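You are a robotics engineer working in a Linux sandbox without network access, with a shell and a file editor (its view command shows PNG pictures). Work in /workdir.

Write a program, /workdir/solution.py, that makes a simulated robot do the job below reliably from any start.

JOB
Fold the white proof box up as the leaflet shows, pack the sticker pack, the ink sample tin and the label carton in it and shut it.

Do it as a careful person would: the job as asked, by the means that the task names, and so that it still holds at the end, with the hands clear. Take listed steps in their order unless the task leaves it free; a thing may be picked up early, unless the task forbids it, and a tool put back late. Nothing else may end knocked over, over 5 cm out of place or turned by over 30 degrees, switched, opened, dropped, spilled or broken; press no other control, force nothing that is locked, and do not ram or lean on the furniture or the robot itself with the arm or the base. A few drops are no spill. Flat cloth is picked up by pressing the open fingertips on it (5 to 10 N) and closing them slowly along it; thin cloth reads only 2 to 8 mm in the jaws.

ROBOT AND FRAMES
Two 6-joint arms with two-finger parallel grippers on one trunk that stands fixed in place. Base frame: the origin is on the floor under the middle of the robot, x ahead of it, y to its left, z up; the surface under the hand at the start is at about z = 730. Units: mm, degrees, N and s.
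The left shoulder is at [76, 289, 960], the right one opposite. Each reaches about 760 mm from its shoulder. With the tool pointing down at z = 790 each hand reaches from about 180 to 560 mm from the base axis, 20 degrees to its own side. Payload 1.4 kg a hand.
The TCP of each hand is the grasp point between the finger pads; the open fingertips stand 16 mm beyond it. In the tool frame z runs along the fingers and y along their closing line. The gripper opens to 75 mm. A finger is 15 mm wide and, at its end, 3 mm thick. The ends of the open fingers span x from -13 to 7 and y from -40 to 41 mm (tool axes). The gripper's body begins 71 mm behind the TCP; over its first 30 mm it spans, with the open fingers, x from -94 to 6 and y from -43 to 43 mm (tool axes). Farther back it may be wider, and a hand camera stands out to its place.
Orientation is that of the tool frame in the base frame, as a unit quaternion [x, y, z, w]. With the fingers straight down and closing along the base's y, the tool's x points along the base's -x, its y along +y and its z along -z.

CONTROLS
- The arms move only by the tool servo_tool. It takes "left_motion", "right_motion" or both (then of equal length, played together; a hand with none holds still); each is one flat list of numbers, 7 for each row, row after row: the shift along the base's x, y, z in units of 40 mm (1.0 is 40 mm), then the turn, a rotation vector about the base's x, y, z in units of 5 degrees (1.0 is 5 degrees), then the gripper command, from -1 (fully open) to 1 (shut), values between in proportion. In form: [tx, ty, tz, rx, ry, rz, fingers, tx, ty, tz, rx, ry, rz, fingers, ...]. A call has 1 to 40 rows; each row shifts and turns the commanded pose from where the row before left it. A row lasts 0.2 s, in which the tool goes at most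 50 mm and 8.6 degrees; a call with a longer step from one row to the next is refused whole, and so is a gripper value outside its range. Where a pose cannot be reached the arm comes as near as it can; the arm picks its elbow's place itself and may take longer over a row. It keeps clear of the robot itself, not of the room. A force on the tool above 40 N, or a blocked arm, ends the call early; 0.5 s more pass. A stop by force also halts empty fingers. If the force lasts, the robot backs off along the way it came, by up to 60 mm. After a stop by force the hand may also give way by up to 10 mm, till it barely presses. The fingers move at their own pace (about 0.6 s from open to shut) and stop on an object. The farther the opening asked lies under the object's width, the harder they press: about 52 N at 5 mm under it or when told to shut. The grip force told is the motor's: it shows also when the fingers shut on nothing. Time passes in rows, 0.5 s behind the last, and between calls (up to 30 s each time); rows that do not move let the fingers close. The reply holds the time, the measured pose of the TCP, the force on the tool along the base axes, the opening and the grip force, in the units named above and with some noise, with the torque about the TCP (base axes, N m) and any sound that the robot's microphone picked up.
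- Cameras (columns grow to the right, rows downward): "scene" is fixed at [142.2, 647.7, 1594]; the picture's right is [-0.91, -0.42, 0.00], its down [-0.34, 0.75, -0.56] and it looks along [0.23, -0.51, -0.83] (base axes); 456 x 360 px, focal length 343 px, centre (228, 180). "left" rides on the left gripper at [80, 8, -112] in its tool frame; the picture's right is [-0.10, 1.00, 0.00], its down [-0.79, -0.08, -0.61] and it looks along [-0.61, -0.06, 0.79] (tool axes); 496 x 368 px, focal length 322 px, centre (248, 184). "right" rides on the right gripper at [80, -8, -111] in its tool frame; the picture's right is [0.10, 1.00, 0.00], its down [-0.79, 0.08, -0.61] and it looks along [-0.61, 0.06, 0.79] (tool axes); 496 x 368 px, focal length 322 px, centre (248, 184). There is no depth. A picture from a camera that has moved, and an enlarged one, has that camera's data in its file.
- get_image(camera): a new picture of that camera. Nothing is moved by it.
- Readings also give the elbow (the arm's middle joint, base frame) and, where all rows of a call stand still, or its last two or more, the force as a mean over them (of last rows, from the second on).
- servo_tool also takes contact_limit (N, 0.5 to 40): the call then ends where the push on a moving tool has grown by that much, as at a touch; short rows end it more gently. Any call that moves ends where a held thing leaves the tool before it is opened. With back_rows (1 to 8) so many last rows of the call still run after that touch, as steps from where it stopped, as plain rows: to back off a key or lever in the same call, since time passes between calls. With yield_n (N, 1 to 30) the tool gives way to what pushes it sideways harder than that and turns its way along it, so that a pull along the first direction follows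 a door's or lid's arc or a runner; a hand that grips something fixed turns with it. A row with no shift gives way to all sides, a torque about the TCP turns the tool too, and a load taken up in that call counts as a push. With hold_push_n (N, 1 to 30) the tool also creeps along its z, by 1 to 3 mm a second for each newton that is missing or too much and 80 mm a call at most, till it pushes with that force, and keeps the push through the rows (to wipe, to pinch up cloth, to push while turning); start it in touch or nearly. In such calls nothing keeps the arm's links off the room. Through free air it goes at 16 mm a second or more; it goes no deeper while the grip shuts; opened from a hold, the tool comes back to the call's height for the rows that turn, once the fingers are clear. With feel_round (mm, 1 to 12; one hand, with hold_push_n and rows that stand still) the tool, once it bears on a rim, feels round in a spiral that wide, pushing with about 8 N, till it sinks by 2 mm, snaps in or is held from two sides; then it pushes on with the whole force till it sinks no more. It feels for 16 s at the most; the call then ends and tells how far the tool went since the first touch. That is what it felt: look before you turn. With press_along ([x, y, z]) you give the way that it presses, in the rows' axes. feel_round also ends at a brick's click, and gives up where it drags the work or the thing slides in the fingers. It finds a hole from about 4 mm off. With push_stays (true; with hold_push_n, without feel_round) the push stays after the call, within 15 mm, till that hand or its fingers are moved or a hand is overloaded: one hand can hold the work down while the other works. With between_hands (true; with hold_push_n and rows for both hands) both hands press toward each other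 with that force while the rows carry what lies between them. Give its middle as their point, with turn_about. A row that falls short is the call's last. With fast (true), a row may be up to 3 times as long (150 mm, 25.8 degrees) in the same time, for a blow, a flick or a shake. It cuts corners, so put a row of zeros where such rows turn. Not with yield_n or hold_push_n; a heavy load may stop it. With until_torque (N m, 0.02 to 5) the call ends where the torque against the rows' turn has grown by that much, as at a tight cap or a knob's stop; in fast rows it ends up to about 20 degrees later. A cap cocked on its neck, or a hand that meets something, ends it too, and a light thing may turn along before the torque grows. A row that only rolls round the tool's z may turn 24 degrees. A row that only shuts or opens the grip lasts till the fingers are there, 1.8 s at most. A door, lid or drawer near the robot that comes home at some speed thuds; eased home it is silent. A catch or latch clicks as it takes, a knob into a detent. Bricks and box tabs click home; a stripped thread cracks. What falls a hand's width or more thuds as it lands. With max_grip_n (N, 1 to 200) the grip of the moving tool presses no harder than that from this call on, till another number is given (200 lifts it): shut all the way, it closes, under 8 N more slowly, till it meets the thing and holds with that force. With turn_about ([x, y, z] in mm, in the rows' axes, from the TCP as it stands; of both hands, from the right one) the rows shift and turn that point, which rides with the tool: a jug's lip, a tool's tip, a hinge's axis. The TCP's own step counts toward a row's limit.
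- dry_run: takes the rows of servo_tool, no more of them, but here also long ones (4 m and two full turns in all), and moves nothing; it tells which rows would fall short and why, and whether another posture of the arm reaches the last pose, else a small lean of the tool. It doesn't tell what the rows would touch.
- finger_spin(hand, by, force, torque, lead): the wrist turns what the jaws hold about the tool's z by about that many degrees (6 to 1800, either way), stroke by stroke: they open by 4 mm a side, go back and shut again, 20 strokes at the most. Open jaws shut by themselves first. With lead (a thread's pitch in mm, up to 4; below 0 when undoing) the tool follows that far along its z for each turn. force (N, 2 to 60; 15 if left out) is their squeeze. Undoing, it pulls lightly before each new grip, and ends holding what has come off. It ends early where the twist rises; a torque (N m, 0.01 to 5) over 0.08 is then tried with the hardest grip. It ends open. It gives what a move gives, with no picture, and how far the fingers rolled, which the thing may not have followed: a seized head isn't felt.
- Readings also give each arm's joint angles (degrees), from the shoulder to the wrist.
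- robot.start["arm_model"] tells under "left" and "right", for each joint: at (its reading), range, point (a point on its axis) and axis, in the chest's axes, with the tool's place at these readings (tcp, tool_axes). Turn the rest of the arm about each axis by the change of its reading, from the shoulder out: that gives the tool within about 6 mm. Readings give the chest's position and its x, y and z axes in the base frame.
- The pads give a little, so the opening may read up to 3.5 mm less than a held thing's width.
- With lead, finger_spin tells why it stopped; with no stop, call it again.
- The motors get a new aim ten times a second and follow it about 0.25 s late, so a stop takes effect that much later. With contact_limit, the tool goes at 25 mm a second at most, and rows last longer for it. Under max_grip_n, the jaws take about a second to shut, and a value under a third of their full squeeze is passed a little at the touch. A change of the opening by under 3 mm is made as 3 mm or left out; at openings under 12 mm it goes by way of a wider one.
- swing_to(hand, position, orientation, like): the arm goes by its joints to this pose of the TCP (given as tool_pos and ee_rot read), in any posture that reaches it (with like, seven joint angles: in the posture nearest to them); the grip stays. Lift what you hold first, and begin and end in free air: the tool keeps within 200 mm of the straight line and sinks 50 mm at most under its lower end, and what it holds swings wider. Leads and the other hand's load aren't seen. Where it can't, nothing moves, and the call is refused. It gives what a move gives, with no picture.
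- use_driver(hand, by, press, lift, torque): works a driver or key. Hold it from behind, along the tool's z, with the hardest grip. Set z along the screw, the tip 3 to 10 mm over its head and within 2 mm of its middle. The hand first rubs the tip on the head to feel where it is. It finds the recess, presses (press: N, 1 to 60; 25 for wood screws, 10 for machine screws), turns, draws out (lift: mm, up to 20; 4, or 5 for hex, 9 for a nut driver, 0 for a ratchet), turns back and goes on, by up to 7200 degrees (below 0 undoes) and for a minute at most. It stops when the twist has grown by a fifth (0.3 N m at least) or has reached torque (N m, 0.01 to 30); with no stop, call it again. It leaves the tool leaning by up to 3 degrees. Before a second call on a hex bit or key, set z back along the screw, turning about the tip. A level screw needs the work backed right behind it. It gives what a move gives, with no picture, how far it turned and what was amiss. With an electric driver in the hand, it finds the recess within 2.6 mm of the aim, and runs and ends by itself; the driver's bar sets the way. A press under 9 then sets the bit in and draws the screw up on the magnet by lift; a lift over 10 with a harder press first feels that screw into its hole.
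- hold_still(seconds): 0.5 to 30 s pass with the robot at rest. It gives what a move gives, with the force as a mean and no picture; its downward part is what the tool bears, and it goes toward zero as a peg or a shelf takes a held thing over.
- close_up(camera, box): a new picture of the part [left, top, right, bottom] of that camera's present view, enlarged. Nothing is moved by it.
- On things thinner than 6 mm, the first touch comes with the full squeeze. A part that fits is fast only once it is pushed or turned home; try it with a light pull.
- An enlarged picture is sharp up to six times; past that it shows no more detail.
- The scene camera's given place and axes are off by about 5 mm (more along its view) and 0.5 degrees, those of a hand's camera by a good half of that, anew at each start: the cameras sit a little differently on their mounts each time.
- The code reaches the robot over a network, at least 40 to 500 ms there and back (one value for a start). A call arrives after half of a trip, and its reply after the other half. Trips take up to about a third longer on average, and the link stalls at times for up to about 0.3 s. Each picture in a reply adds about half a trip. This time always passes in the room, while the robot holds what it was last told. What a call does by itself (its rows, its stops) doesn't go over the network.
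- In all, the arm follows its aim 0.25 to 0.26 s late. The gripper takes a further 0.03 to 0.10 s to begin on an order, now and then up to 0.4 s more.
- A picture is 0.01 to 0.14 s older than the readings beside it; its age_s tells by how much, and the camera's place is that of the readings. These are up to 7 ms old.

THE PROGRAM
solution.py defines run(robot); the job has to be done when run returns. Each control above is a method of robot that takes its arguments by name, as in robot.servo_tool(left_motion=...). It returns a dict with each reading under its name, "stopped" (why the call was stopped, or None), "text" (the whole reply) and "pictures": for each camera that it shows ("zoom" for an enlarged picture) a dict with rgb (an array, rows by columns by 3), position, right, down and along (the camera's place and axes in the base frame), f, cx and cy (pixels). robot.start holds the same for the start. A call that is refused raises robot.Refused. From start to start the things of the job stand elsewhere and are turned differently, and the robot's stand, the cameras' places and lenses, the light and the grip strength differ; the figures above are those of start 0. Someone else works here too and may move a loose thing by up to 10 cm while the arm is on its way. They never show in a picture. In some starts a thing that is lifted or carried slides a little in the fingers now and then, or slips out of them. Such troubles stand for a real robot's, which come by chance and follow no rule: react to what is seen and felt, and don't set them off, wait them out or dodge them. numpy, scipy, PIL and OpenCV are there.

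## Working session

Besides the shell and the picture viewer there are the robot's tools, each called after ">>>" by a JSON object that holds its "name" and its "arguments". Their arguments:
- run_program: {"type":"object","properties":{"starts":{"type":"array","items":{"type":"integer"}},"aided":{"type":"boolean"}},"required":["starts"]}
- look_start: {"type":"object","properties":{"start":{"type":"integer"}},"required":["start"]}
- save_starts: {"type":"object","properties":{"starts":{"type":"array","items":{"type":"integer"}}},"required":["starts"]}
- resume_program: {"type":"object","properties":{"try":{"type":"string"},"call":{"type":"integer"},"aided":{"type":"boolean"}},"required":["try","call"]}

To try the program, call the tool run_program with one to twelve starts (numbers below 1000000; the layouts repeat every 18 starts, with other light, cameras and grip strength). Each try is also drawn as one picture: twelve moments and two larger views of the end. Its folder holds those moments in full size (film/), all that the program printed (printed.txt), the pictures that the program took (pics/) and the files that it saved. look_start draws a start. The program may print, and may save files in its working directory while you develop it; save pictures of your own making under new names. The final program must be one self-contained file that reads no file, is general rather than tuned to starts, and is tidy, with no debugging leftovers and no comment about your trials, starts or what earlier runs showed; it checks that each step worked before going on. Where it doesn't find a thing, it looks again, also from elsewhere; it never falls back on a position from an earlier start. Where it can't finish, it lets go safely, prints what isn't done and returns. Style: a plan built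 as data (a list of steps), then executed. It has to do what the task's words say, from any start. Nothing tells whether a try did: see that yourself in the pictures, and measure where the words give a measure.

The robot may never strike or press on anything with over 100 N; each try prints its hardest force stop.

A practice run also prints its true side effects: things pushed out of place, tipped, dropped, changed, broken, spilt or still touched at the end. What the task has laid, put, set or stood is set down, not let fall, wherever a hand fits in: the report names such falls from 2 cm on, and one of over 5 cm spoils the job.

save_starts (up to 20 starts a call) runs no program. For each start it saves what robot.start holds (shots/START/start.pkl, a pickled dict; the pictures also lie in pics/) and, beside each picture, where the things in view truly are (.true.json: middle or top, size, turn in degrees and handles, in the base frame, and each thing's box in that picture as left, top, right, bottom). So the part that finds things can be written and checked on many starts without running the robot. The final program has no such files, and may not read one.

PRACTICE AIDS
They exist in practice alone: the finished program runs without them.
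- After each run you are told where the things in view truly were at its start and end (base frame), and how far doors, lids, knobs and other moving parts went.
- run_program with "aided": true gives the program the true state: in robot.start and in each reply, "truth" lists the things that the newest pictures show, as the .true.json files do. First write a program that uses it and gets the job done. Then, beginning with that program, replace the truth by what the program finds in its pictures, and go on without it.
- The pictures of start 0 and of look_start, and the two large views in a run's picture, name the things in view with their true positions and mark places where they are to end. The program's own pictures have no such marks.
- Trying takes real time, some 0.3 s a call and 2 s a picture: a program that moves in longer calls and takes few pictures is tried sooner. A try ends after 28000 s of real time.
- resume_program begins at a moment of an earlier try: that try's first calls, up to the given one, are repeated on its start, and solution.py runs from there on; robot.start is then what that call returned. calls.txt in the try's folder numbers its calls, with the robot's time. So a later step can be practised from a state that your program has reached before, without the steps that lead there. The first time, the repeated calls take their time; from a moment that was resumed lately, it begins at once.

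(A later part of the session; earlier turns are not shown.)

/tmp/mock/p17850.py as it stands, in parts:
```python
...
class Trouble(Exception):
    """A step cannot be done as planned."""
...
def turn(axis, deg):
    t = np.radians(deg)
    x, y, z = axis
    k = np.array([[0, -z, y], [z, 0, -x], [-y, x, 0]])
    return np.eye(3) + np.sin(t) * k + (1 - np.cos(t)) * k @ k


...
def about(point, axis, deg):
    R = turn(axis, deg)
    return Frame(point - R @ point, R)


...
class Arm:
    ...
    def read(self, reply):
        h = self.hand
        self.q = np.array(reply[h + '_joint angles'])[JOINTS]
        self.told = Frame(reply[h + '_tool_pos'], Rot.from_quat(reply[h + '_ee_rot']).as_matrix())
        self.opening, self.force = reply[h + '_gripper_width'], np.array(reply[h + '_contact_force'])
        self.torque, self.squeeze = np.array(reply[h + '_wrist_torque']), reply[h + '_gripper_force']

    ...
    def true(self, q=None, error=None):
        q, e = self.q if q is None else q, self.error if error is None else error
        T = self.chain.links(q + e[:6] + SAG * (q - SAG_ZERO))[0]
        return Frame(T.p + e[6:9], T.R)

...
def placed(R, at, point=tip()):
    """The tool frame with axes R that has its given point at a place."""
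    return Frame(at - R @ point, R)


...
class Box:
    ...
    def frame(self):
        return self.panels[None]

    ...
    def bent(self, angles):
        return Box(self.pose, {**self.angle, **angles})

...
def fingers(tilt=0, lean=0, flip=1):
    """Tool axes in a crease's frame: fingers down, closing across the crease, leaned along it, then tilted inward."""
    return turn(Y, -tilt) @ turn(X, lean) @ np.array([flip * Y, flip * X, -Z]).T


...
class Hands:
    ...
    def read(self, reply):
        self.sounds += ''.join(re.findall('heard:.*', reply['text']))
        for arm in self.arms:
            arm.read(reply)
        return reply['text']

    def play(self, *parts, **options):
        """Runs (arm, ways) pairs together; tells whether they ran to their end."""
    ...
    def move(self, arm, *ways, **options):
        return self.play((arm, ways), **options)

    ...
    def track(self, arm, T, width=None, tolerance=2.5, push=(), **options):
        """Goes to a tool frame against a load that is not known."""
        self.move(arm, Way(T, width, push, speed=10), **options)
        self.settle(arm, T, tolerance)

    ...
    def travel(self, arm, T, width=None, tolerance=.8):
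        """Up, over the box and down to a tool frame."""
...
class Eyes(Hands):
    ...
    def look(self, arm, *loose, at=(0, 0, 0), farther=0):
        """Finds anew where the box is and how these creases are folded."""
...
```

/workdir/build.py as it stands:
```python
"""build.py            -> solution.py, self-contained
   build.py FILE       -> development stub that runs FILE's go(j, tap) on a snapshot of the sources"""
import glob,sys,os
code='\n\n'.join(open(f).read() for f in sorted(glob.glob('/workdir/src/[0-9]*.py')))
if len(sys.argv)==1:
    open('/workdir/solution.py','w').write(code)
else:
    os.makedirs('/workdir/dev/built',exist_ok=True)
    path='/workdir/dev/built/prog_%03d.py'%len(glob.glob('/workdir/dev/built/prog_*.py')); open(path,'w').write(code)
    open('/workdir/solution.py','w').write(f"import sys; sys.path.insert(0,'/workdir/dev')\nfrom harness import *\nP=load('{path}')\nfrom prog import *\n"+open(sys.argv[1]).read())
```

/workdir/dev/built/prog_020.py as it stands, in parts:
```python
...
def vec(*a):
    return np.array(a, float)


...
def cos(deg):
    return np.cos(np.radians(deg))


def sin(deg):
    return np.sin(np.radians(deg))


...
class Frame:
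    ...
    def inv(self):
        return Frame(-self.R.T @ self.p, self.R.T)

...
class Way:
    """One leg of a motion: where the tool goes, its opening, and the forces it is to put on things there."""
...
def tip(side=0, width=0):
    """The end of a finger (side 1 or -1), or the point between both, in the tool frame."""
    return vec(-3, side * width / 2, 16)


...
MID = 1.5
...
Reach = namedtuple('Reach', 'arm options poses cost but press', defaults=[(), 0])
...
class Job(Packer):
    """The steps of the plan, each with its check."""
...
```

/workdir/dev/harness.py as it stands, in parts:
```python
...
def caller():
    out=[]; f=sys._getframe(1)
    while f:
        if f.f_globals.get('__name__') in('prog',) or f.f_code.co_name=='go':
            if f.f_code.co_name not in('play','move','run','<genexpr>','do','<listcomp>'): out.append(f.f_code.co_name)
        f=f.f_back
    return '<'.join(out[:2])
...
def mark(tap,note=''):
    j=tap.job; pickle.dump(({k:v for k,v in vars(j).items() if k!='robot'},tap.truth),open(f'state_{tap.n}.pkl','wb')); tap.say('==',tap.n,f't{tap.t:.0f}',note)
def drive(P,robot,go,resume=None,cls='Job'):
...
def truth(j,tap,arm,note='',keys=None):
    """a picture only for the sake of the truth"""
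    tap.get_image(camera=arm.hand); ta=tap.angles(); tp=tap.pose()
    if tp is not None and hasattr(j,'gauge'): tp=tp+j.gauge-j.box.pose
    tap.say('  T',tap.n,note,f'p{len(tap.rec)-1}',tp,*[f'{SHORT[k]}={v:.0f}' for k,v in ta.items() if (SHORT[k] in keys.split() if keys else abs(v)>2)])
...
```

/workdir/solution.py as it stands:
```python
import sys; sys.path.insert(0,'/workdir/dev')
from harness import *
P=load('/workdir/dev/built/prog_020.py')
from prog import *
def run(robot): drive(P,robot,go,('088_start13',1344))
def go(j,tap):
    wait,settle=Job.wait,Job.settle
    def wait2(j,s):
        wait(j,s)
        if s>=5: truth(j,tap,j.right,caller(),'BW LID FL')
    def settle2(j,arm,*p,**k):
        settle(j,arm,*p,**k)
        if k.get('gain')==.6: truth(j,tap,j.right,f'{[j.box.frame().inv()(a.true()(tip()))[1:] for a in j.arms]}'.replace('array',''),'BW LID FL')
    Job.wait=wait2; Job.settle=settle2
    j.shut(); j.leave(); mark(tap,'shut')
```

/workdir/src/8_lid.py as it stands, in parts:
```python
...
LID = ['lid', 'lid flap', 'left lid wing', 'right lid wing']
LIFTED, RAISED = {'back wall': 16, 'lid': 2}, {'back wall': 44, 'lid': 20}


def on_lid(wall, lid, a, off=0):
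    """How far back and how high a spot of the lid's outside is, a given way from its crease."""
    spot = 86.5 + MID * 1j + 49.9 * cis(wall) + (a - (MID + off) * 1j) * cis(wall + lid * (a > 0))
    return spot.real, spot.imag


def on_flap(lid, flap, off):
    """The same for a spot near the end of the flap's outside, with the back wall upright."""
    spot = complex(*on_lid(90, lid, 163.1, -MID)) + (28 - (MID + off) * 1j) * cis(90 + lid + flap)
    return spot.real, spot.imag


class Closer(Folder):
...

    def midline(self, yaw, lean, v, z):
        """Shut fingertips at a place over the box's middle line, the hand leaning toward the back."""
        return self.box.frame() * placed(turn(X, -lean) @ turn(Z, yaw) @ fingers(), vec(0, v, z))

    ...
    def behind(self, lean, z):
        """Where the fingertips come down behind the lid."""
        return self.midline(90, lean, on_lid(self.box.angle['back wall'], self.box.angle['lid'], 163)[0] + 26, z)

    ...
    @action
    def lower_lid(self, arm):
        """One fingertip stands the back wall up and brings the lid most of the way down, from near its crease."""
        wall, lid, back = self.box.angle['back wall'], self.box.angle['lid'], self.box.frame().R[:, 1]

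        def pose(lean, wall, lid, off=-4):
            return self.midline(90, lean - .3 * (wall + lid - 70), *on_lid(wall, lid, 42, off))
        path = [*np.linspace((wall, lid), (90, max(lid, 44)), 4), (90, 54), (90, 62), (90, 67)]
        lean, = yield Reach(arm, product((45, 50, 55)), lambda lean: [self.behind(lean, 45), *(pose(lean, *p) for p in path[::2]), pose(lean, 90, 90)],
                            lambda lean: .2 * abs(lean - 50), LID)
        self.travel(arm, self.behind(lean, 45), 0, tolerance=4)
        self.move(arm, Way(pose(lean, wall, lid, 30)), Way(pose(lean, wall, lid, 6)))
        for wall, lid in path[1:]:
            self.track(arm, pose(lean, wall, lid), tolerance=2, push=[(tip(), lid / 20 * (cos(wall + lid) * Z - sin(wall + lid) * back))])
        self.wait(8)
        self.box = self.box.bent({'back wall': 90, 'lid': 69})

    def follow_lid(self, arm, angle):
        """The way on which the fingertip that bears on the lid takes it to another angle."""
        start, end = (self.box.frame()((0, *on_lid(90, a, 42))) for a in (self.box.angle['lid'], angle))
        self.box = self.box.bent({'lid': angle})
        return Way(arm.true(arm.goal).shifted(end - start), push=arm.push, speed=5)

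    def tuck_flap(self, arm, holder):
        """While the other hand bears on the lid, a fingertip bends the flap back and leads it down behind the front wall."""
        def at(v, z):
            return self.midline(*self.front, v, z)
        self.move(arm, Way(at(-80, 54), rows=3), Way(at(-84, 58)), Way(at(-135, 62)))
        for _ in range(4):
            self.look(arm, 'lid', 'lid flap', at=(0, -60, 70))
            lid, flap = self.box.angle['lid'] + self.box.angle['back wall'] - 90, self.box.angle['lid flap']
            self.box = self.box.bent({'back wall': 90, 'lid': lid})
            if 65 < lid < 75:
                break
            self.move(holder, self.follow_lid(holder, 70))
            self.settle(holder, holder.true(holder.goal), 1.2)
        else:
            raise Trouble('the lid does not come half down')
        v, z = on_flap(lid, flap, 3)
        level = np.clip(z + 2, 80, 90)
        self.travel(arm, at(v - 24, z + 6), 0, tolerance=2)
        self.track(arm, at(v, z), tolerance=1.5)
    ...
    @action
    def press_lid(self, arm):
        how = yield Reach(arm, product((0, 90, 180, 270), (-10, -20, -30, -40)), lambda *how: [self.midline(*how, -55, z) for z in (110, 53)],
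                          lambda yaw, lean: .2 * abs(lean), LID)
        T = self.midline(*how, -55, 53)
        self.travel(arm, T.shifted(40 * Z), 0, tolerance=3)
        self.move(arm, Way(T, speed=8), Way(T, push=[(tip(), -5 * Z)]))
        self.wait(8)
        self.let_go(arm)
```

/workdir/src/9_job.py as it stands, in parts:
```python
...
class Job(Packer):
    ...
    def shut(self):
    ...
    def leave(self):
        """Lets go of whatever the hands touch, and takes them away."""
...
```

```bash
cd /workdir; grep -v "travel<view" runs/090_start13/log.txt | sed 's/  */ /g' | cut -c1-170 | sed -n 12,75p
```

```text
 1361 settle<track l [-1.7 82.3 88.3] miss [-1.7 -1.2 0.1] w 0.0 F [-1. 0. -0.] dq [ 0.1 -0.4 0.7 -0.5 -0.2 0. ]
 1362 settle<track l [-1.4 82.4 88.6] miss [-1.5 -1.2 0.4] w 0.0 F [-2. 1. -1.] dq [ 0.1 -0.4 0.6 -0.4 -0.2 -0.1]
 1363 track<lower_lid l [ 0.8 63.2 78.2] miss [ 0.7 7.7 -1.7] w 0.0 F [ 4. 2. -1.] dq [-0.7 0.1 -0.2 0.6 1.3 -0.6]
 1364 settle<track l [ 0.5 60.9 76.6] miss [ 0.5 5.4 -3.3] w 0.0 F [-2. 3. 0.] dq [-0.3 0.1 0.2 -0.2 1.3 -0.4]
 1365 settle<track l [ 0.6 58. 77.7] miss [ 0.6 2.4 -2.2] w 0.0 F [ 0. 5. -0.] dq [ 0.1 0.1 -0. -0.1 1.1 -0.1]
 1366 settle<track l [ 0.2 56. 78.6] miss [ 0.2 0.5 -1.3] w 0.0 F [-2. 3. 0.] dq [ 0.2 0.1 -0. -0.1 0.6 0. ]
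 1367 track<lower_lid l [ 0. 49.3 74.9] miss [ 0. -1.7 0.8] w 0.0 F [-2. 4. 4.] dq [ 0.1 -0. -0. -0. -0.3 0.3]
 1368 track<lower_lid l [-0.3 44.9 68.6] miss [-0.3 -3.4 -0.3] w 0.0 F [-2. 4. 3.] dq [ 0.2 0.3 -0.1 -0.2 -0.9 -0. ]
 1369 settle<track l [-0.2 45.3 68.4] miss [-0.2 -2.9 -0.5] w 0.0 F [-2. 2. 2.] dq [ 0.2 0.3 -0.1 -0.2 -0.7 0.2]
 1370 settle<track l [-0.3 45.4 68. ] miss [-0.3 -2.8 -0.9] w 0.0 F [1. 1. 1.] dq [ 0.3 0.3 -0.1 -0.2 -0.4 0.5]
 1371 settle<track l [ 0.2 46. 68.3] miss [ 0.2 -2.2 -0.6] w 0.0 F [-1. 1. 1.] dq [ 0.2 0.3 -0.2 -0.1 -0.4 0.3]
 1372 track<lower_lid l [-0.5 44.8 66.6] miss [-0.5 -2.1 1.1] w 0.0 F [-0. 2. 3.] dq [ 0. 0. -0.1 0.2 -0.6 0.2]
 1373 settle<track l [-0.1 44.8 66.3] miss [-0.1 -2.1 0.8] w 0.0 F [-1. 1. 2.] dq [ 0.2 0. -0.2 0.2 -0.2 0.1]
 1374 settle<track l [ 0.1 45.3 66.3] miss [ 0.1 -1.5 0.8] w 0.0 F [-0. 0. 2.] dq [ 0.1 0. -0.2 0.2 -0.2 0.1]
 T 1376 lower_lid<shut p2 [-4.1 0.1 0.4] BW=90 LID=67 FL=64
 1377 tuck_flap<shut r [ -2.3 -133.4 59. ] miss [-2.4 1.6 -3. ] w 0.0 F [ 2. 1. -2.] dq [ 0.4 0.3 0.6 -1.1 0.4 0.9]
 choose peer<look r [330. 0. 10. 20.] ease 11.4
 choose peer<look r [300. 40. -5. 0.] ease 11.3
 lower_lid[50] p3-4 t2436 [361.8 119.1 -0.3] e[ 1.5 2.8 -0.3] s0.78 WT=88(78) BW=93(90) LID=65(67) FL=70(64) LBE=85(90) RBE=85(90)
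 1386 travel<tuck_flap r [ -1.1 -112.6 97.5] miss [-1.1 -1.5 -2.1] w 0.0 F [-2. 1. 0.] dq [-0. -0.2 0.6 -0.4 0.4 -0.3]
 1387 settle<travel r [ -1.5 -112.3 98.2] miss [-1.5 -1.2 -1.5] w 0.0 F [-2. -1. 0.] dq [-0. -0.2 0.6 -0.4 0.2 0. ]
 1388 settle<travel r [ -0.9 -112. 98.8] miss [-1. -0.9 -0.9] w 0.0 F [-3. -0. 1.] dq [-0. -0.2 0.4 -0.2 0.2 0. ]
 1389 track<tuck_flap r [ 1.2 -86.1 96.1] miss [1.1 0.9 2.5] w 0.0 F [-4. -3. 1.] dq [-0.1 0.2 -0.8 0.8 -0.6 -0.3]
 1390 settle<track r [ 2. -85.4 95.4] miss [2. 1.7 1.7] w 0.0 F [ 2. -0. -0.] dq [-0. 0.3 -0.8 0.4 -0.3 -0.1]
 1391 settle<track r [ 2. -85.5 94.1] miss [1.9 1.5 0.4] w 0.0 F [ 1. -1. 1.] dq [-0. 0.4 -0.5 -0.2 -0.2 0.1]
 1392 settle<track r [ 1.3 -85.9 93.7] miss [1.2 1.2 0. ] w 0.0 F [3. 1. 0.] dq [-0. 0.3 -0.1 -0.7 -0.2 0.1]
 1393 tuck_flap<shut l [ 2.1 42. 66.4] miss [-0.6 -2. 0.9] w 0.0 F [-1. 0. 2.] dq [ 0.2 0. -0.2 0.3 -0.2 0.1]
 1393 tuck_flap<shut r [ 1. -82.4 91.7] miss [ 0.9 -3.1 -0.8] w 0.0 F [-0. -2. 1.] dq [-0.3 -0.3 0.6 -0.3 0.4 -0.1]
 1394 settle<tuck_flap r [ 0.9 -81.1 90.2] miss [ 0.8 -1.8 -2.3] w 0.0 F [-1. -3. 2.] dq [-0. -0.2 0.6 -0.5 1. 0.3]
 1395 settle<tuck_flap r [ 0.7 -80. 89.9] miss [ 0.6 -0.6 -2.5] w 0.0 F [-3. -3. 1.] dq [-0. 0.3 0. -0.1 0.4 0.1]
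 1396 settle<tuck_flap r [ 0.9 -79.9 90.7] miss [ 0.8 -0.5 -1.8] w 0.0 F [ 0. -3. 0.] dq [-0. 0.2 0. -0.1 0.4 0.2]
 T 1397 [([42. , 66.4]), ([-79.9, 90.7])] p5 [-1.5 -2.8 0.3] BW=90 LID=67 FL=80
 1398 tuck_flap<shut l [ 2.4 42.8 66.3] miss [-0.3 -1.2 0.7] w 0.0 F [1. 0. 3.] dq [ 0.1 0. -0.2 0.2 -0.1 0.1]
 1398 tuck_flap<shut r [ 0.3 -74.9 90.1] miss [ 0.2 -3.3 -1.1] w 0.0 F [ 1. -4. 2.] dq [-0.3 -0.2 0.2 0.6 0.2 -0.3]
 1399 settle<tuck_flap r [ -0.3 -71.8 93.4] miss [-0.4 -0.1 2.2] w 0.0 F [-3. -4. 1.] dq [-0.1 -0.1 -0.3 0.6 -0.6 -0.2]
 1400 settle<tuck_flap r [ -1.4 -69.9 93.1] miss [-1.4 1.8 1.9] w 0.0 F [ 1. -3. 1.] dq [ 0.2 0. -0.3 0.3 -0.5 0.2]
 1401 settle<tuck_flap r [ -1.6 -70. 93. ] miss [-1.7 1.7 1.8] w 0.0 F [ 0. -3. 1.] dq [ 0.2 0. -0.3 0.4 -0.5 0.2]
 T 1402 [([44.2, 65.6]), ([-70., 93.])] p6 [-1.5 -2.8 0.3] BW=86 LID=73 FL=86
 1403 tuck_flap<shut l [ 2.8 44.8 65.3] miss [ 0.1 0.8 -0.3] w 0.0 F [1. 1. 1.] dq [ 0.1 0. -0.2 0.2 0.6 0.1]
 1403 tuck_flap<shut r [ -1.1 -65.1 89.9] miss [-1.2 -1.2 -0.1] w 0.0 F [-3. -4. 2.] dq [-0.1 -0.1 0.1 0.4 -0.3 -0.3]
 T 1404 [([44.8, 65.3]), ([-65.1, 89.9])] p7 [-1.5 3.2 0.3] BW=86 LID=76 FL=83
 1405 tuck_flap<shut l [ 3.7 44. 63.3] miss [1. 1.5 1.6] w 0.0 F [1. 0. 2.] dq [ 0. -0.5 0.1 0. 0.6 -0.1]
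 1405 tuck_flap<shut r [ -0.6 -64.2 73.1] miss [-0.6 2.8 7.1] w 0.0 F [-1. -2. 3.] dq [ 0.2 -0.7 0.1 -0.3 -0.7 0.1]
 1406 settle<tuck_flap r [ -0.5 -64.5 72.3] miss [-0.6 2.5 6.3] w 0.0 F [-2. -2. 5.] dq [ 0.1 -0.5 0.3 -0.9 -0.9 0.4]
 1407 settle<tuck_flap r [ 0. -64.8 71.7] miss [-0. 2.1 5.7] w 0.0 F [-2. -2. 4.] dq [-0. -0.3 -0. -0.5 -1. 0.3]
 1408 settle<tuck_flap r [ 0.5 -65.4 67.9] miss [0.4 1.5 1.9] w 0.0 F [ 1. -1. 4.] dq [-0. 0.2 -0.3 -0.1 -0.6 0.3]
 T 1409 [([44.2, 62.5]), ([-65.4, 67.9])] p8 [-0.5 12.2 0.3] BW=86 LID=80 FL=74
 1410 tuck_flap<shut l [ 3. 43.5 62.5] miss [0.2 2.2 5. ] w 0.0 F [0. 1. 6.] dq [-0.1 -1. -0. 0.9 0.6 -0.2]
 1410 tuck_flap<shut r [ 0.8 -65.2 66.8] miss [ 0.8 5.8 13.8] w 0.0 F [-1. -3. 8.] dq [-0. -0.6 -0.8 -0.1 -2.4 0.8]
 1411 settle<tuck_flap r [ 0.9 -65.1 66.1] miss [ 0.8 5.9 13.1] w 0.0 F [-1. -3. 12.] dq [-0. -0.5 -0.5 -0.9 -2.4 0.9]
 1412 settle<tuck_flap r [ 1.7 -68.2 60.5] miss [1.7 2.7 7.5] w 0.0 F [-2. -5. 11.] dq [-0.2 -0.2 -0. -1.4 -1.6 0.3]
 1413 settle<tuck_flap r [ 0.7 -68.7 58.8] miss [0.7 2.2 5.8] w 0.0 F [ 1. -5. 13.] dq [-0.1 -0.2 0.2 -1.3 -1.2 0.4]
 1414 settle<tuck_flap l [ 3.1 43.5 61.9] miss [0.3 2.2 4.4] w 0.0 F [-1. 3. 8.] dq [-0.1 -0.9 -0. 0.7 0.6 -0.2]
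 1415 settle<tuck_flap l [ 3.1 43.5 61.9] miss [0.2 2.2 4.4] w 0.0 F [-1. 3. 9.] dq [-0.3 -0.8 -0. 0.7 0.2 -0.2]
 T 1416 [([43.5, 61.9]), ([-69.3, 58.8])] p9 [-0.5 13.2 0.3] BW=86 LID=81 FL=73
 1417 tuck_flap<shut l [ 3.1 38.2 54.9] miss [ 0.2 -2.7 -0.4] w 0.0 F [-1. 2. 5.] dq [ 0.3 0.2 -0.1 -0.3 -0.3 0.3]
 1417 tuck_flap<shut r [ -10.8 -120.7 31.4] miss [-10.9 -15.7 -38.7] w 0.0 F [ 2. 1. -2.] dq [ 0.7 2.4 1. 3. 7. -1.6]
 1418 settle<tuck_flap r [ -6.1 -113.4 56.9] miss [ -6.1 -8.5 -13.1] w 0.0 F [-2. -0. 2.] dq [-0.2 0.5 0.9 1.6 1.9 -1.1]
 1419 settle<tuck_flap r [ 0.1 -107.1 66.7] miss [ 0. -2.1 -3.3] w 0.0 F [-0. -0. -1.] dq [-0.2 0.3 0. 0.3 0.4 -0.4]
 1420 settle<tuck_flap r [ 1.2 -105.2 69. ] miss [ 1.2 -0.2 -1. ] w 0.0 F [ 2. -0. -1.] dq [-0.1 0.2 0. -0.4 0.2 0.2]
 T 1421 [([38.2, 54.9]), ([-105.2, 69. ])] p10 [-0.5 12.2 0.3] BW=91 LID=84 FL=52
 choose shut<go r [ 90. -10.] ease 12.0
 1423 travel<press_lid r [ -0.3 -54.3 94.7] miss [-0.4 0.7 1.7] w 0.0 F [-2. -2. 1.] dq [ 0.1 -0.5 0.4 -0.4 -0. -0.1]
 1424 press_lid<shut r [ -0.7 -54.8 56.4] miss [-0.8 0.2 3.4] w 0.0 F [-1. -1. 6.] dq [ 0.2 -0.7 0.5 -0.1 0.3 0. ]
```

```bash
cd /workdir; cat dev/ed.py; cp src/8_lid.py dev/8_lid_090.txt; python3 - <<'E'
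import sys; sys.path.insert(0,'dev')
from ed import *
s=open('src/8_lid.py').read()
a=s.index("    @action\n    def lower_lid"); b=s.index("    @action\n    def press_lid")
new='''    @action
    def lower_lid(self, arm):
        """One finger stands the back wall up and brings the lid most of the way down; the other ends as a stop behind the wall."""
        wall, lid, back = self.box.angle['back wall'], self.box.angle['lid'], self.box.frame().R[:, 1]

        def pose(lean, wall, lid, off=-3):
            return self.midline(90, min(lean, 190 - wall - lid), *on_lid(wall, lid, 42, off), tip(-1, ASTRIDE))
        path = [*np.linspace((wall, lid), (90, max(lid, 44)), 4), (90, 54), (90, 61), (90, 66)]
        lean, = yield Reach(arm, product((40, 45, 50)), lambda lean: [self.behind(lean, 45), *(pose(lean, *p) for p in path[::2]), pose(lean, 90, 90)],
                            lambda lean: .2 * abs(lean - 45), LID)
        self.travel(arm, self.behind(lean, 45), 0, tolerance=4)
        self.move(arm, Way(pose(lean, wall, lid, 30), ASTRIDE), Way(pose(lean, wall, lid, 6)))
        for wall, lid in path[1:]:
            force = lid / 20 * (cos(wall + lid) * Z - sin(wall + lid) * back)
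            self.track(arm, pose(lean, wall, lid), tolerance=2, push=[(tip(-1, ASTRIDE), force)])
        self.wait(8)
        self.box = self.box.bent({'back wall': 90, 'lid': 67})

    def follow_lid(self, arm, angle):
        """The way on which the hand that is astride the lid's crease takes the lid to another angle."""
        T = arm.true(arm.goal)
        swing = about(T(tip(1, ASTRIDE)), self.box.frame().R[:, 0], angle - self.box.angle['lid'])
        self.box = self.box.bent({'lid': angle})
        return Way(swing * T, push=arm.push, speed=5)

    def tuck_flap(self, arm, holder):
        """While the other hand bears on the lid, a fingertip bends the flap back and leads it down behind the front wall."""
        def at(v, z):
            return self.midline(*self.front, v, z)
        self.move(arm, Way(at(-80, 54), rows=3), Way(at(-84, 58)), Way(at(-135, 62)))
        for _ in range(4):
            self.look(arm, 'lid', 'lid flap', at=(0, -60, 70))
            lid, flap = self.box.angle['lid'] + self.box.angle['back wall'] - 90, self.box.angle['lid flap']
            self.box = self.box.bent({'back wall': 90, 'lid': lid})
            if 63 < lid < 72:
                break
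            self.move(holder, self.follow_lid(holder, 67))
            self.settle(holder, holder.true(holder.goal), 1.2)
        else:
            raise Trouble('the lid does not come half down')
        v, z = on_flap(lid, flap, 3)
        self.travel(arm, at(v - 24, z + 6), 0, tolerance=2)
        self.track(arm, at(v, z), tolerance=1.5)
        for lid, *spot in ((lid + 1, *on_flap(lid + 1, (flap + 108) / 2, 0)), (lid + 2, *on_flap(lid + 2, 108, 0)), (75, -69, 62), (80, -71, 53), (83, -105, 70)):
            self.play((holder, [self.follow_lid(holder, lid)]), (arm, [Way(at(*spot), speed=5)]))
            self.settle(arm, at(*spot), 2)
            self.settle(holder, holder.true(holder.goal), 3, tries=2, gain=.6)
        self.box = self.box.bent({'lid': 90, 'lid flap': 86})

'''
s=s[:a]+new+s[b:]
s=s.replace('''    def midline(self, yaw, lean, v, z):
        """Shut fingertips at a place over the box's middle line, the hand leaning toward the back."""
        return self.box.frame() * placed(turn(X, -lean) @ turn(Z, yaw) @ fingers(), vec(0, v, z))''','''    def midline(self, yaw, lean, v, z, point=tip()):
        """The fingertips at a place over the box's middle line, the hand leaning toward the back."""
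        return self.box.frame() * placed(turn(X, -lean) @ turn(Z, yaw) @ fingers(), vec(0, v, z), point)''')
s=s.replace("(28 - (MID + off) * 1j)","(32 - (MID + off) * 1j)")
s=s.replace("{'back wall': 44, 'lid': 20}\n","{'back wall': 44, 'lid': 20}\nASTRIDE = 44    # the opening with which one finger lies on the lid and the other behind the back wall\n")
open('src/8_lid.py','w').write(s)
E
cat > dev/x_shut.py <<'E'
def run(robot): drive(P,robot,go,('088_start13',1344))
def go(j,tap):
    wait,settle=Job.wait,Job.settle
    def where(j):
        B=j.box.frame().inv(); l,r=j.arms
        return f"{B(l.true()(tip(-1,l.opening)))[1:]}{B(l.true()(tip(1,l.opening)))[1:]} R{B(r.true()(tip()))[1:]}"
    def wait2(j,s):
        wait(j,s)
        if s>=5: truth(j,tap,j.right,caller()+where(j),'BW LID FL')
    def settle2(j,arm,*p,**k):
        settle(j,arm,*p,**k)
        if k.get('gain')==.6: truth(j,tap,j.right,where(j),'BW LID FL')
    Job.wait=wait2; Job.settle=settle2
    j.shut(); j.leave(); mark(tap,'shut')
    for _ in range(2): j.wait(25)
E
python3 build.py dev/x_shut.py; cat solution.py
```

```text
def sub(f,a,b,n=1):
    f=f if '/' in f else __import__('glob').glob(f'/workdir/src/{f}_*')[0]
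    s=open(f).read(); assert s.count(a)>=1,(f,a); open(f,'w').write(s.replace(a,b) if n==0 else s.replace(a,b,n))
def between(f,a,b,new):
    """replace from the start of a up to (not including) b"""
    f=f if '/' in f else __import__('glob').glob(f'/workdir/src/{f}_*')[0]
    s=open(f).read(); i=s.index(a); k=len(s) if b is None else s.index(b,i+1); open(f,'w').write(s[:i]+new+s[k:])
import sys; sys.path.insert(0,'/workdir/dev')
from harness import *
P=load('/workdir/dev/built/prog_021.py')
from prog import *
def run(robot): drive(P,robot,go,('088_start13',1344))
def go(j,tap):
    wait,settle=Job.wait,Job.settle
    def where(j):
        B=j.box.frame().inv(); l,r=j.arms
        return f"{B(l.true()(tip(-1,l.opening)))[1:]}{B(l.true()(tip(1,l.opening)))[1:]} R{B(r.true()(tip()))[1:]}"
    def wait2(j,s):
        wait(j,s)
        if s>=5: truth(j,tap,j.right,caller()+where(j),'BW LID FL')
    def settle2(j,arm,*p,**k):
        settle(j,arm,*p,**k)
        if k.get('gain')==.6: truth(j,tap,j.right,where(j),'BW LID FL')
    Job.wait=wait2; Job.settle=settle2
    j.shut(); j.leave(); mark(tap,'shut')
    for _ in range(2): j.wait(25)
```

>>> {"name": "resume_program", "arguments": {"try": "088_start13", "call": 1344, "aided": true}}

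```text
start 13: the program ran to its end; ended at 2521 s after 100 calls; force stops 0; side effects: none; picture: runs/091_start13/film.png
truly, at the start (base frame, mm): white proof box middle [362.0, 59.0, 731.0], turned -11.0 degrees; sticker pack middle [306.0, -268.0, 749.0], turned -82.0 degrees; white proof box inside top [362.0, 61.0, 733.0], turned -11.0 degrees; ink sample tin middle [394.0, -265.0, 753.0], turned -85.0 degrees; label carton middle [483.0, -249.0, 752.0], turned -89.0 degrees; white proof box left side middle [247.0, 81.0, 731.0], turned to 0.0 degrees (shut 90.0, open 0.0); proofs board middle [398.0, -260.0, 737.0], turned -85.0 degrees; white proof box left front ear middle [226.0, -29.0, 731.0], turned to -0.0 degrees (shut 90.0, open 0.0); white proof box front wall middle [340.0, -51.0, 731.0], turned to -0.0 degrees (shut 90.0, open 0.0); white proof box inner wall middle [330.0, -106.0, 731.0], turned to -0.0 degrees (shut 90.0, open 0.0); white proof box wall top middle [335.0, -79.0, 731.0], turned to -0.0 degrees (shut 90.0, open 0.0); white proof box left back ear middle [269.0, 190.0, 731.0], turned to 0.0 degrees (shut 90.0, open 0.0); white proof box back wall middle [383.0, 169.0, 731.0], turned to -0.0 degrees (shut 90.0, open 0.0); white proof box right side middle [476.0, 37.0, 731.0], turned to 0.0 degrees (shut 90.0, open 0.0); white proof box right front ear middle [455.0, -74.0, 731.0], turned to -0.0 degrees (shut 90.0, open 0.0); white proof box right back ear middle [497.0, 146.0, 731.0], turned to 0.0 degrees (shut 90.0, open 0.0)
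truly, at the end (base frame, mm): white proof box middle [368.0, 112.0, 731.0], turned -3.0 degrees; sticker pack middle [340.0, 145.0, 743.0], turned -3.0 degrees; white proof box inside top [368.0, 114.0, 733.0], turned -3.0 degrees; ink sample tin middle [417.0, 142.0, 747.0], turned -40.0 degrees; label carton middle [382.0, 84.0, 746.0], turned 176.0 degrees; white proof box left lid wing middle [284.0, 204.0, 850.0], turned to 86.2 degrees (shut 90.0, open 0.0); white proof box lid flap middle [374.0, 219.0, 945.0], turned to -51.3 degrees (shut 90.0, open 0.0); white proof box left side middle [276.0, 117.0, 757.0], turned to 89.1 degrees (shut 90.0, open 0.0); white proof box lid middle [374.0, 218.0, 849.0], turned to 50.9 degrees (shut 90.0, open 0.0); white proof box wall top middle [363.0, 28.0, 782.0], turned to 77.9 degrees (shut 90.0, open 0.0); white proof box left back ear middle [309.0, 200.0, 757.0], turned to 86.2 degrees (shut 90.0, open 0.0); white proof box inner wall middle [363.0, 32.0, 758.0], turned to 101.1 degrees (shut 90.0, open 0.0); white proof box front wall middle [363.0, 25.0, 757.0], turned to 89.6 degrees (shut 90.0, open 0.0); white proof box right lid wing middle [460.0, 194.0, 850.0], turned to 89.2 degrees (shut 90.0, open 0.0); white proof box back wall middle [374.0, 215.0, 750.0], turned to 48.3 degrees (shut 90.0, open 0.0); white proof box right back ear middle [436.0, 193.0, 757.0], turned to 86.2 degrees (shut 90.0, open 0.0)
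truly, parts that move: white proof box left side turns from 90 (shut) to 0 (open) degrees: 0 at the start, 0 to 89.1 on the way, 89.1 at the end; white proof box left front ear turns from 90 (shut) to 0 (open) degrees: -0 at the start, -0 to -0 on the way, -0 at the end; white proof box front wall turns from 90 (shut) to 0 (open) degrees: -0 at the start, -0 to 89.6 on the way, 89.6 at the end; white proof box inner wall turns from 90 (shut) to 0 (open) degrees: -0 at the start, -0 to 101.1 on the way, 101.1 at the end; white proof box wall top turns from 90 (shut) to 0 (open) degrees: -0 at the start, -0 to 77.9 on the way, 77.9 at the end; white proof box left back ear turns from 90 (shut) to 0 (open) degrees: 0 at the start, 0 to 92.6 on the way, 86.2 at the end; white proof box back wall turns from 90 (shut) to 0 (open) degrees: -0 at the start, -0 to 90.5 on the way, 48.3 at the end; white proof box right side turns from 90 (shut) to 0 (open) degrees: 0 at the start, 0 to 89.1 on the way, 89.1 at the end
```

```bash
cd /workdir; grep -v "travel<view" runs/091_start13/log.txt | sed 's/  */ /g' | cut -c1-170 | sed -n 14,95p
```

```text
 1363 settle<track l [ -0.9 100.5 73.5] miss [-1. 0.4 0.5] w 43.8 F [ 2. 1. -1.] dq [ 0. -0. -0.1 0.5 0.2 -0.5]
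 1364 track<lower_lid l [ 1.7 76.2 61.9] miss [ 1.7 4.4 -3.2] w 43.8 F [ 2. 4. -0.] dq [-0.5 0.1 0.2 -0.7 0.5 -0.6]
 1365 settle<track l [ 1.4 74.9 61.9] miss [ 1.4 3.1 -3.1] w 43.8 F [-1. 5. -1.] dq [-0.2 0.1 0.1 -0.6 0.7 -0.3]
 1366 settle<track l [ 0.8 73.2 62.6] miss [ 0.8 1.4 -2.4] w 43.8 F [ 0. 4. -1.] dq [ 0.1 0. 0.1 -0.5 0.7 -0. ]
 1367 settle<track l [ 0.3 71.8 63.8] miss [ 0.3 0. -1.2] w 43.8 F [ 2. 4. -2.] dq [ 0.2 0. -0. -0.2 0.4 0.1]
 1368 track<lower_lid l [ 0.5 69.4 59.7] miss [0.5 2.2 0.4] w 43.8 F [-0. 4. 2.] dq [-0.1 -0.1 -0.4 0.7 0.6 -0.5]
 1369 settle<track l [ 0.6 69.3 59.1] miss [ 0.5 2.1 -0.3] w 44.2 F [0. 3. 3.] dq [-0.1 -0.1 -0.2 0.3 0.6 -0.2]
 1370 settle<track l [ 0.7 68.9 59. ] miss [ 0.6 1.7 -0.3] w 44.2 F [0. 5. 3.] dq [-0.1 -0.1 -0.1 0.1 0.5 0. ]
 1371 track<lower_lid l [ 0.1 67.9 57.2] miss [0.1 1.7 0.6] w 44.2 F [-0. 4. 2.] dq [-0.3 0.1 -0.3 0.6 0. -0.2]
 1372 track<lower_lid l [ 0.7 66.8 55.5] miss [0.7 1.1 0.7] w 44.2 F [5. 4. 0.] dq [-0. -0.4 0.2 -0.2 0.5 0.5]
 T 1374 lower_lid<shut[48.1 67.2][85. 42.8] R[-84.6 46.6] p2 [-4.1 0.1 0.4] BW=90 LID=63 FL=64
 1375 tuck_flap<shut r [ -1.1 -135. 59.5] miss [-1.2 0. -2.5] w 0.0 F [ 2. 1. -2.] dq [ 0.1 0.3 0.3 -0.4 0.3 0.6]
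 choose peer<look r [330. 0. 10. 20.] ease 11.4
 choose peer<look r [300. 40. -5. 0.] ease 11.3
 lower_lid[45] p3-4 t2434 [360.5 123.6 0.1] e[ 1.2 14.3 0.1] s0.60 WT=88(78) IW=90(101) LID=69(60) FL=18(64) LBE=85(90) RBE=85(90)
 1384 travel<tuck_flap r [ 0.4 -122. 122.1] miss [ 0.3 -0.1 1.4] w 0.0 F [0. 1. 1.] dq [ 0.1 -0.5 0.2 -0.1 0.4 -0.3]
 1385 track<tuck_flap r [ -1.9 -97.8 115.7] miss [-2. 0.2 1. ] w 0.0 F [-1. -1. -0.] dq [ 0.1 -0.4 0.5 -0.3 -0.1 -0.1]
 1386 settle<track r [ -0.5 -97. 114.8] miss [-0.6 0.9 0.1] w 0.0 F [-2. -1. 0.] dq [ 0.1 0. 0.1 -0.3 -0.1 -0.1]
 1387 tuck_flap<shut l [ 2. 50.8 56.9] miss [-2.5 -7.3 2.4] w 44.2 F [1. 1. 1.] dq [ 0.7 -0.2 0.4 -0.3 -1.1 1. ]
 1387 tuck_flap<shut r [ 0.9 -93.3 86.3] miss [ 0.8 -1.8 1.1] w 0.0 F [ 1. -2. 2.] dq [-0.3 -0.1 -0.1 0.5 -0.3 -0.4]
 1388 settle<tuck_flap r [ 0.8 -92.6 85.2] miss [ 0.8 -1.1 -0. ] w 0.0 F [ 0. -3. 2.] dq [-0.2 0.1 -0.1 0.2 -0.2 -0.2]
 1389 settle<tuck_flap l [ 2.2 52.4 56.2] miss [-2.3 -5.7 1.7] w 44.2 F [ 0. -0. 1.] dq [ 0.6 -0.2 0.4 -0.3 -0.8 0.6]
 1390 settle<tuck_flap l [ 2.2 54.7 55.3] miss [-2.3 -3.5 0.8] w 44.2 F [-0. 0. 1.] dq [ 0.3 -0.1 0.4 -0.2 -0.6 0.4]
 T 1391 [36.3 67.6][73.1 43.1] R[-92.6 85.2] p5 [ -2.2 -16.3 -0.1] BW=90 LID=67 FL=88
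 1392 tuck_flap<shut l [ 2.1 56.3 53.6] miss [-2.5 -1.6 -0.6] w 44.2 F [0. 1. 0.] dq [ 0.1 0. 0.4 -0.2 -0.4 0.2]
 1392 tuck_flap<shut r [ -0.6 -75.1 65.6] miss [-0.7 -5.2 -5.8] w 0.0 F [-2. -3. 2.] dq [-0.3 0.1 0.7 0.2 0.8 -0.2]
 1393 settle<tuck_flap r [ -1.2 -71.9 65.7] miss [-1.3 -2. -5.7] w 0.0 F [-5. -3. 2.] dq [0.1 0.4 0.1 0.5 0.8 0.1]
 1394 settle<tuck_flap r [ -0.8 -70.5 67.4] miss [-0.8 -0.6 -3.9] w 0.0 F [-1. -3. -2.] dq [ 0.2 0.3 -0.1 0.5 0.7 0.1]
 1395 settle<tuck_flap r [ -0.1 -70.1 68.9] miss [-0.2 -0.2 -2.5] w 0.0 F [-4. -4. 0.] dq [ 0.1 0.3 -0.1 0.1 0.3 0.1]
 1396 settle<tuck_flap l [ 2.3 56.3 55.5] miss [-2.3 -1.6 1.2] w 44.2 F [-1. 2. 2.] dq [ 0. 0. 0. 0.5 -0.6 0.2]
 1397 settle<tuck_flap l [ 2.3 56.6 55.3] miss [-2.3 -1.3 1. ] w 44.2 F [-0. 3. 2.] dq [ 0. 0. 0. 0.5 -0.5 0.2]
 T 1398 [38. 67.2][75.3 43.5] R[-69.5 69.8] p6 [ -2.2 -15.3 -0.1] BW=85 LID=68 FL=106
 1399 tuck_flap<shut l [ 1.9 57. 55.6] miss [-2.7 -0.2 2.5] w 44.2 F [-1. 2. 2.] dq [-0.4 0.1 -0.3 1.3 -1. -0.2]
 1399 tuck_flap<shut r [ 1.5 -67.8 64.7] miss [1.4 1.2 2.7] w 0.0 F [-3. -3. 2.] dq [ 0. -0.2 -0.3 0.2 0. 0.1]
 1400 settle<tuck_flap r [ 2. -67.5 63.9] miss [1.9 1.5 1.9] w 0.0 F [-1. -3. 1.] dq [ 0. -0. -0.3 -0.2 0. 0.1]
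 1401 settle<tuck_flap r [ 1.5 -67.6 63.9] miss [1.4 1.4 1.9] w 0.0 F [-2. -2. 2.] dq [ 0. -0. -0.3 -0.1 -0.1 0.1]
 1402 settle<tuck_flap r [ 2. -67.3 64.2] miss [1.9 1.7 2.2] w 0.0 F [-1. -1. -0.] dq [ 0. -0. -0.3 -0.3 -0.1 0.1]
 1403 settle<tuck_flap l [ 1.6 56.8 55.7] miss [-3.1 -0.4 2.6] w 44.2 F [-2. 2. 2.] dq [-0.1 -0. -0.4 1.5 -0.5 -0.2]
 1404 settle<tuck_flap l [ 2.3 56.6 56.1] miss [-2.4 -0.6 3. ] w 44.2 F [-2. 2. 4.] dq [ 0.1 -0.2 -0.4 1.4 -0.1 0.1]
 T 1405 [37.2 66.7][76. 45.6] R[-67.4 63.5] p7 [ -2.2 -15.3 -0.1] BW=87 LID=67 FL=103
 1406 tuck_flap<shut l [ 2.5 55.6 55.9] miss [-2.2 -0.8 4.5] w 44.2 F [-2. 2. 3.] dq [-0. -0.4 -0.4 1.4 -0.5 -0.3]
 1406 tuck_flap<shut r [ 1.7 -69.2 54.8] miss [1.6 1.7 1.8] w 0.0 F [ 3. 0. -1.] dq [ 0.1 -0.1 -0. -0.7 0. 0.2]
 1407 settle<tuck_flap r [ 2.4 -70.6 54.4] miss [2.3 0.3 1.3] w 0.0 F [ 0. -1. 1.] dq [-0.1 -0.1 0.1 -0.7 0. 0.1]
 1408 settle<tuck_flap r [ 1.5 -70.3 53.6] miss [1.4 0.7 0.6] w 0.0 F [-1. -1. 1.] dq [-0. 0. 0.1 -0.7 0. 0.1]
 1409 settle<tuck_flap l [ 2.6 55.6 55.3] miss [-2.1 -0.8 3.9] w 44.2 F [-1. 3. 3.] dq [-0.1 -0.3 -0.4 1.3 -0.5 -0.3]
 1410 settle<tuck_flap l [ 2.6 55.9 55.2] miss [-2.1 -0.4 3.7] w 44.2 F [-2. 3. 4.] dq [-0.1 -0.3 -0.4 1.3 -0.3 0. ]
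 T 1411 [35.7 64. ][76.2 46.3] R[-70.3 53.7] p8 [ -2.2 -15.3 -0.1] BW=88 LID=69 FL=100
 1412 tuck_flap<shut l [ 2.7 53.1 54.5] miss [-2. -2.8 4.2] w 44.2 F [-2. 2. 6.] dq [ 0.1 -0.4 -0.1 0.8 -0.8 0.4]
 1412 tuck_flap<shut r [ -1.7 -103.6 67.1] miss [-1.8 1.3 -2.9] w 0.0 F [ 3. 0. -2.] dq [ 0.3 0.4 0.2 -0.6 0.1 0.4]
 1413 settle<tuck_flap r [ -1.8 -105.5 68.8] miss [-1.9 -0.5 -1.2] w 0.0 F [ 1. 1. -2.] dq [-0. 0.1 0.2 0.1 -0.2 0.1]
 1414 settle<tuck_flap r [ -2.5 -106.6 68.8] miss [-2.6 -1.7 -1.2] w 0.0 F [ 2. 2. -2.] dq [-0.1 0. 0.2 0.6 -0.3 -0.4]
 1415 settle<tuck_flap r [ -2.9 -106.1 69.2] miss [-3. -1.1 -0.8] w 0.0 F [ 2. 1. -2.] dq [-0. -0.1 0.4 0.2 -0.3 -0.4]
 1416 settle<tuck_flap l [ 2.8 53.1 54.4] miss [-2. -2.8 4. ] w 44.2 F [-3. 2. 6.] dq [ 0.3 -0.5 -0.2 0.9 -0.4 0.5]
 1417 settle<tuck_flap l [ 3.2 53.1 54.3] miss [-1.6 -2.8 4. ] w 44.2 F [-4. 3. 8.] dq [ 0.3 -0.5 -0.2 0.8 -0.4 0.4]
 T 1418 [32.4 62.2][73.7 46.5] R[-106.1 69.2] p9 [ -2.2 -16.3 -0.1] BW=90 LID=69 FL=52
 choose shut<go r [ 90. -10.] ease 12.0
 1420 travel<press_lid r [ 4.5 -77.5 94.2] miss [ 4.5 -22.5 1.2] w 0.0 F [ 5. -2. 2.] dq [-1.1 -0.8 0.6 2.8 3.3 -0.7]
 1421 settle<travel r [ 0.1 -74.1 84.8] miss [ 0. -19.2 -8.2] w 0.0 F [ 5. -2. 1.] dq [-0.7 0.4 0.8 2.1 2.6 -0.4]
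 1422 settle<travel r [ -1.2 -69.9 85.4] miss [ -1.2 -14.9 -7.6] w 0.0 F [ -2. -10. -0.] dq [-0.4 0.3 0.9 1.5 2.1 -0.4]
 1423 settle<travel r [ -5.3 -47.7 91.2] miss [-5.4 7.3 -1.8] w 0.0 F [-2. -5. 0.] dq [ 0.6 0.3 0.2 -0.8 -1.3 -0.1]
 1424 press_lid<shut r [ -5.7 -17.6 57. ] miss [-5.7 37.3 4. ] w 0.0 F [2. 2. 2.] dq [ 1.8 0.4 -0.2 -5.9 -4.8 1.1]
 T 1426 press_lid<shut[41. 52.][83. 38.5] R[-17.9 55.6] p10 [-3.2 -2.3 -5.1] BW=90 LID=87 FL=-67
 1427 let_go<press_lid r [ -7.7 -20.7 52.4] miss [-1. -2.8 -3.2] w 0.0 F [ 0. -0. 1.] dq [-0.1 -0.1 0.9 -0.5 0.1 -0.1]
 1428 let_go<press_lid r [ -6.6 -45.9 139. ] miss [-0.4 -1.6 -2.7] w 0.0 F [-4. -3. -2.] dq [ 0. 0.4 -0.3 0.6 0.4 0.3]
 1429 let_go<leave l [18.8 63. 45. ] miss [ 0.7 1.5 -0.4] w 64.0 F [-0. 0. 1.] dq [-0.1 -0. 0. -0.1 0.3 -0.1]
 1430 let_go<leave l [ 11. 90.4 130.9] miss [-3. 1. 0.] w 64.0 F [-0. -1. -1.] dq [ 0.1 -0.5 0.6 0.1 0.5 0.2]
 1431 travel<park l [-67.6 358.7 149.8] miss [-0.6 2.2 -4.2] w 64.0 F [3. 1. 0.] dq [-0.4 0.6 0.3 -0.7 -0. -0.3]
 1432 travel<park r [ -6.1 -44.9 140.6] miss [-0.3 0.2 0.2] w 0.0 F [1. 1. 1.] dq [ 0.1 -0. -0. 0.1 0.2 0.2]
 1434 travel<park r [ -57.1 -454.2 185.1] miss [ 0.8 -0.7 1.1] w 0.0 F [ 2. -0. 2.] dq [-0.2 0.3 -0.6 0.4 -0.2 -0.2]
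 T 1436 shut<go[325.8 148.8][389.8 148.5] R[-454.5 185.2] p11 [ -2.2 -13.3 -3.1] BW=48 LID=51 FL=-51
 choose peer<look r [400. -30. 10. 20.] ease 12.0
 choose peer<look r [370. 40. -20. 0.] ease 12.0
 press_lid[90,-10] p12-13 t2520 [362.7 109.1 -3.3] e[ 4.4 -1.1 -0.3] s0.78 WT=88(78) IW=90(101) BW=47(48) LID=52(51) FL=10(-51)
Traceback (most recent call last):
 File "/workdir/dev/harness.py", line 103, in drive
 try: go(j,tap)
 ~~^^^^^^^
 File "solution.py", line 18, in go
 j.shut(); j.leave(); mark(tap,'shut')
 ~~~~~~^^
 File "/workdir/dev/built/prog_021.py", line 1763, in shut
 raise Trouble('the lid does not stay shut')
```

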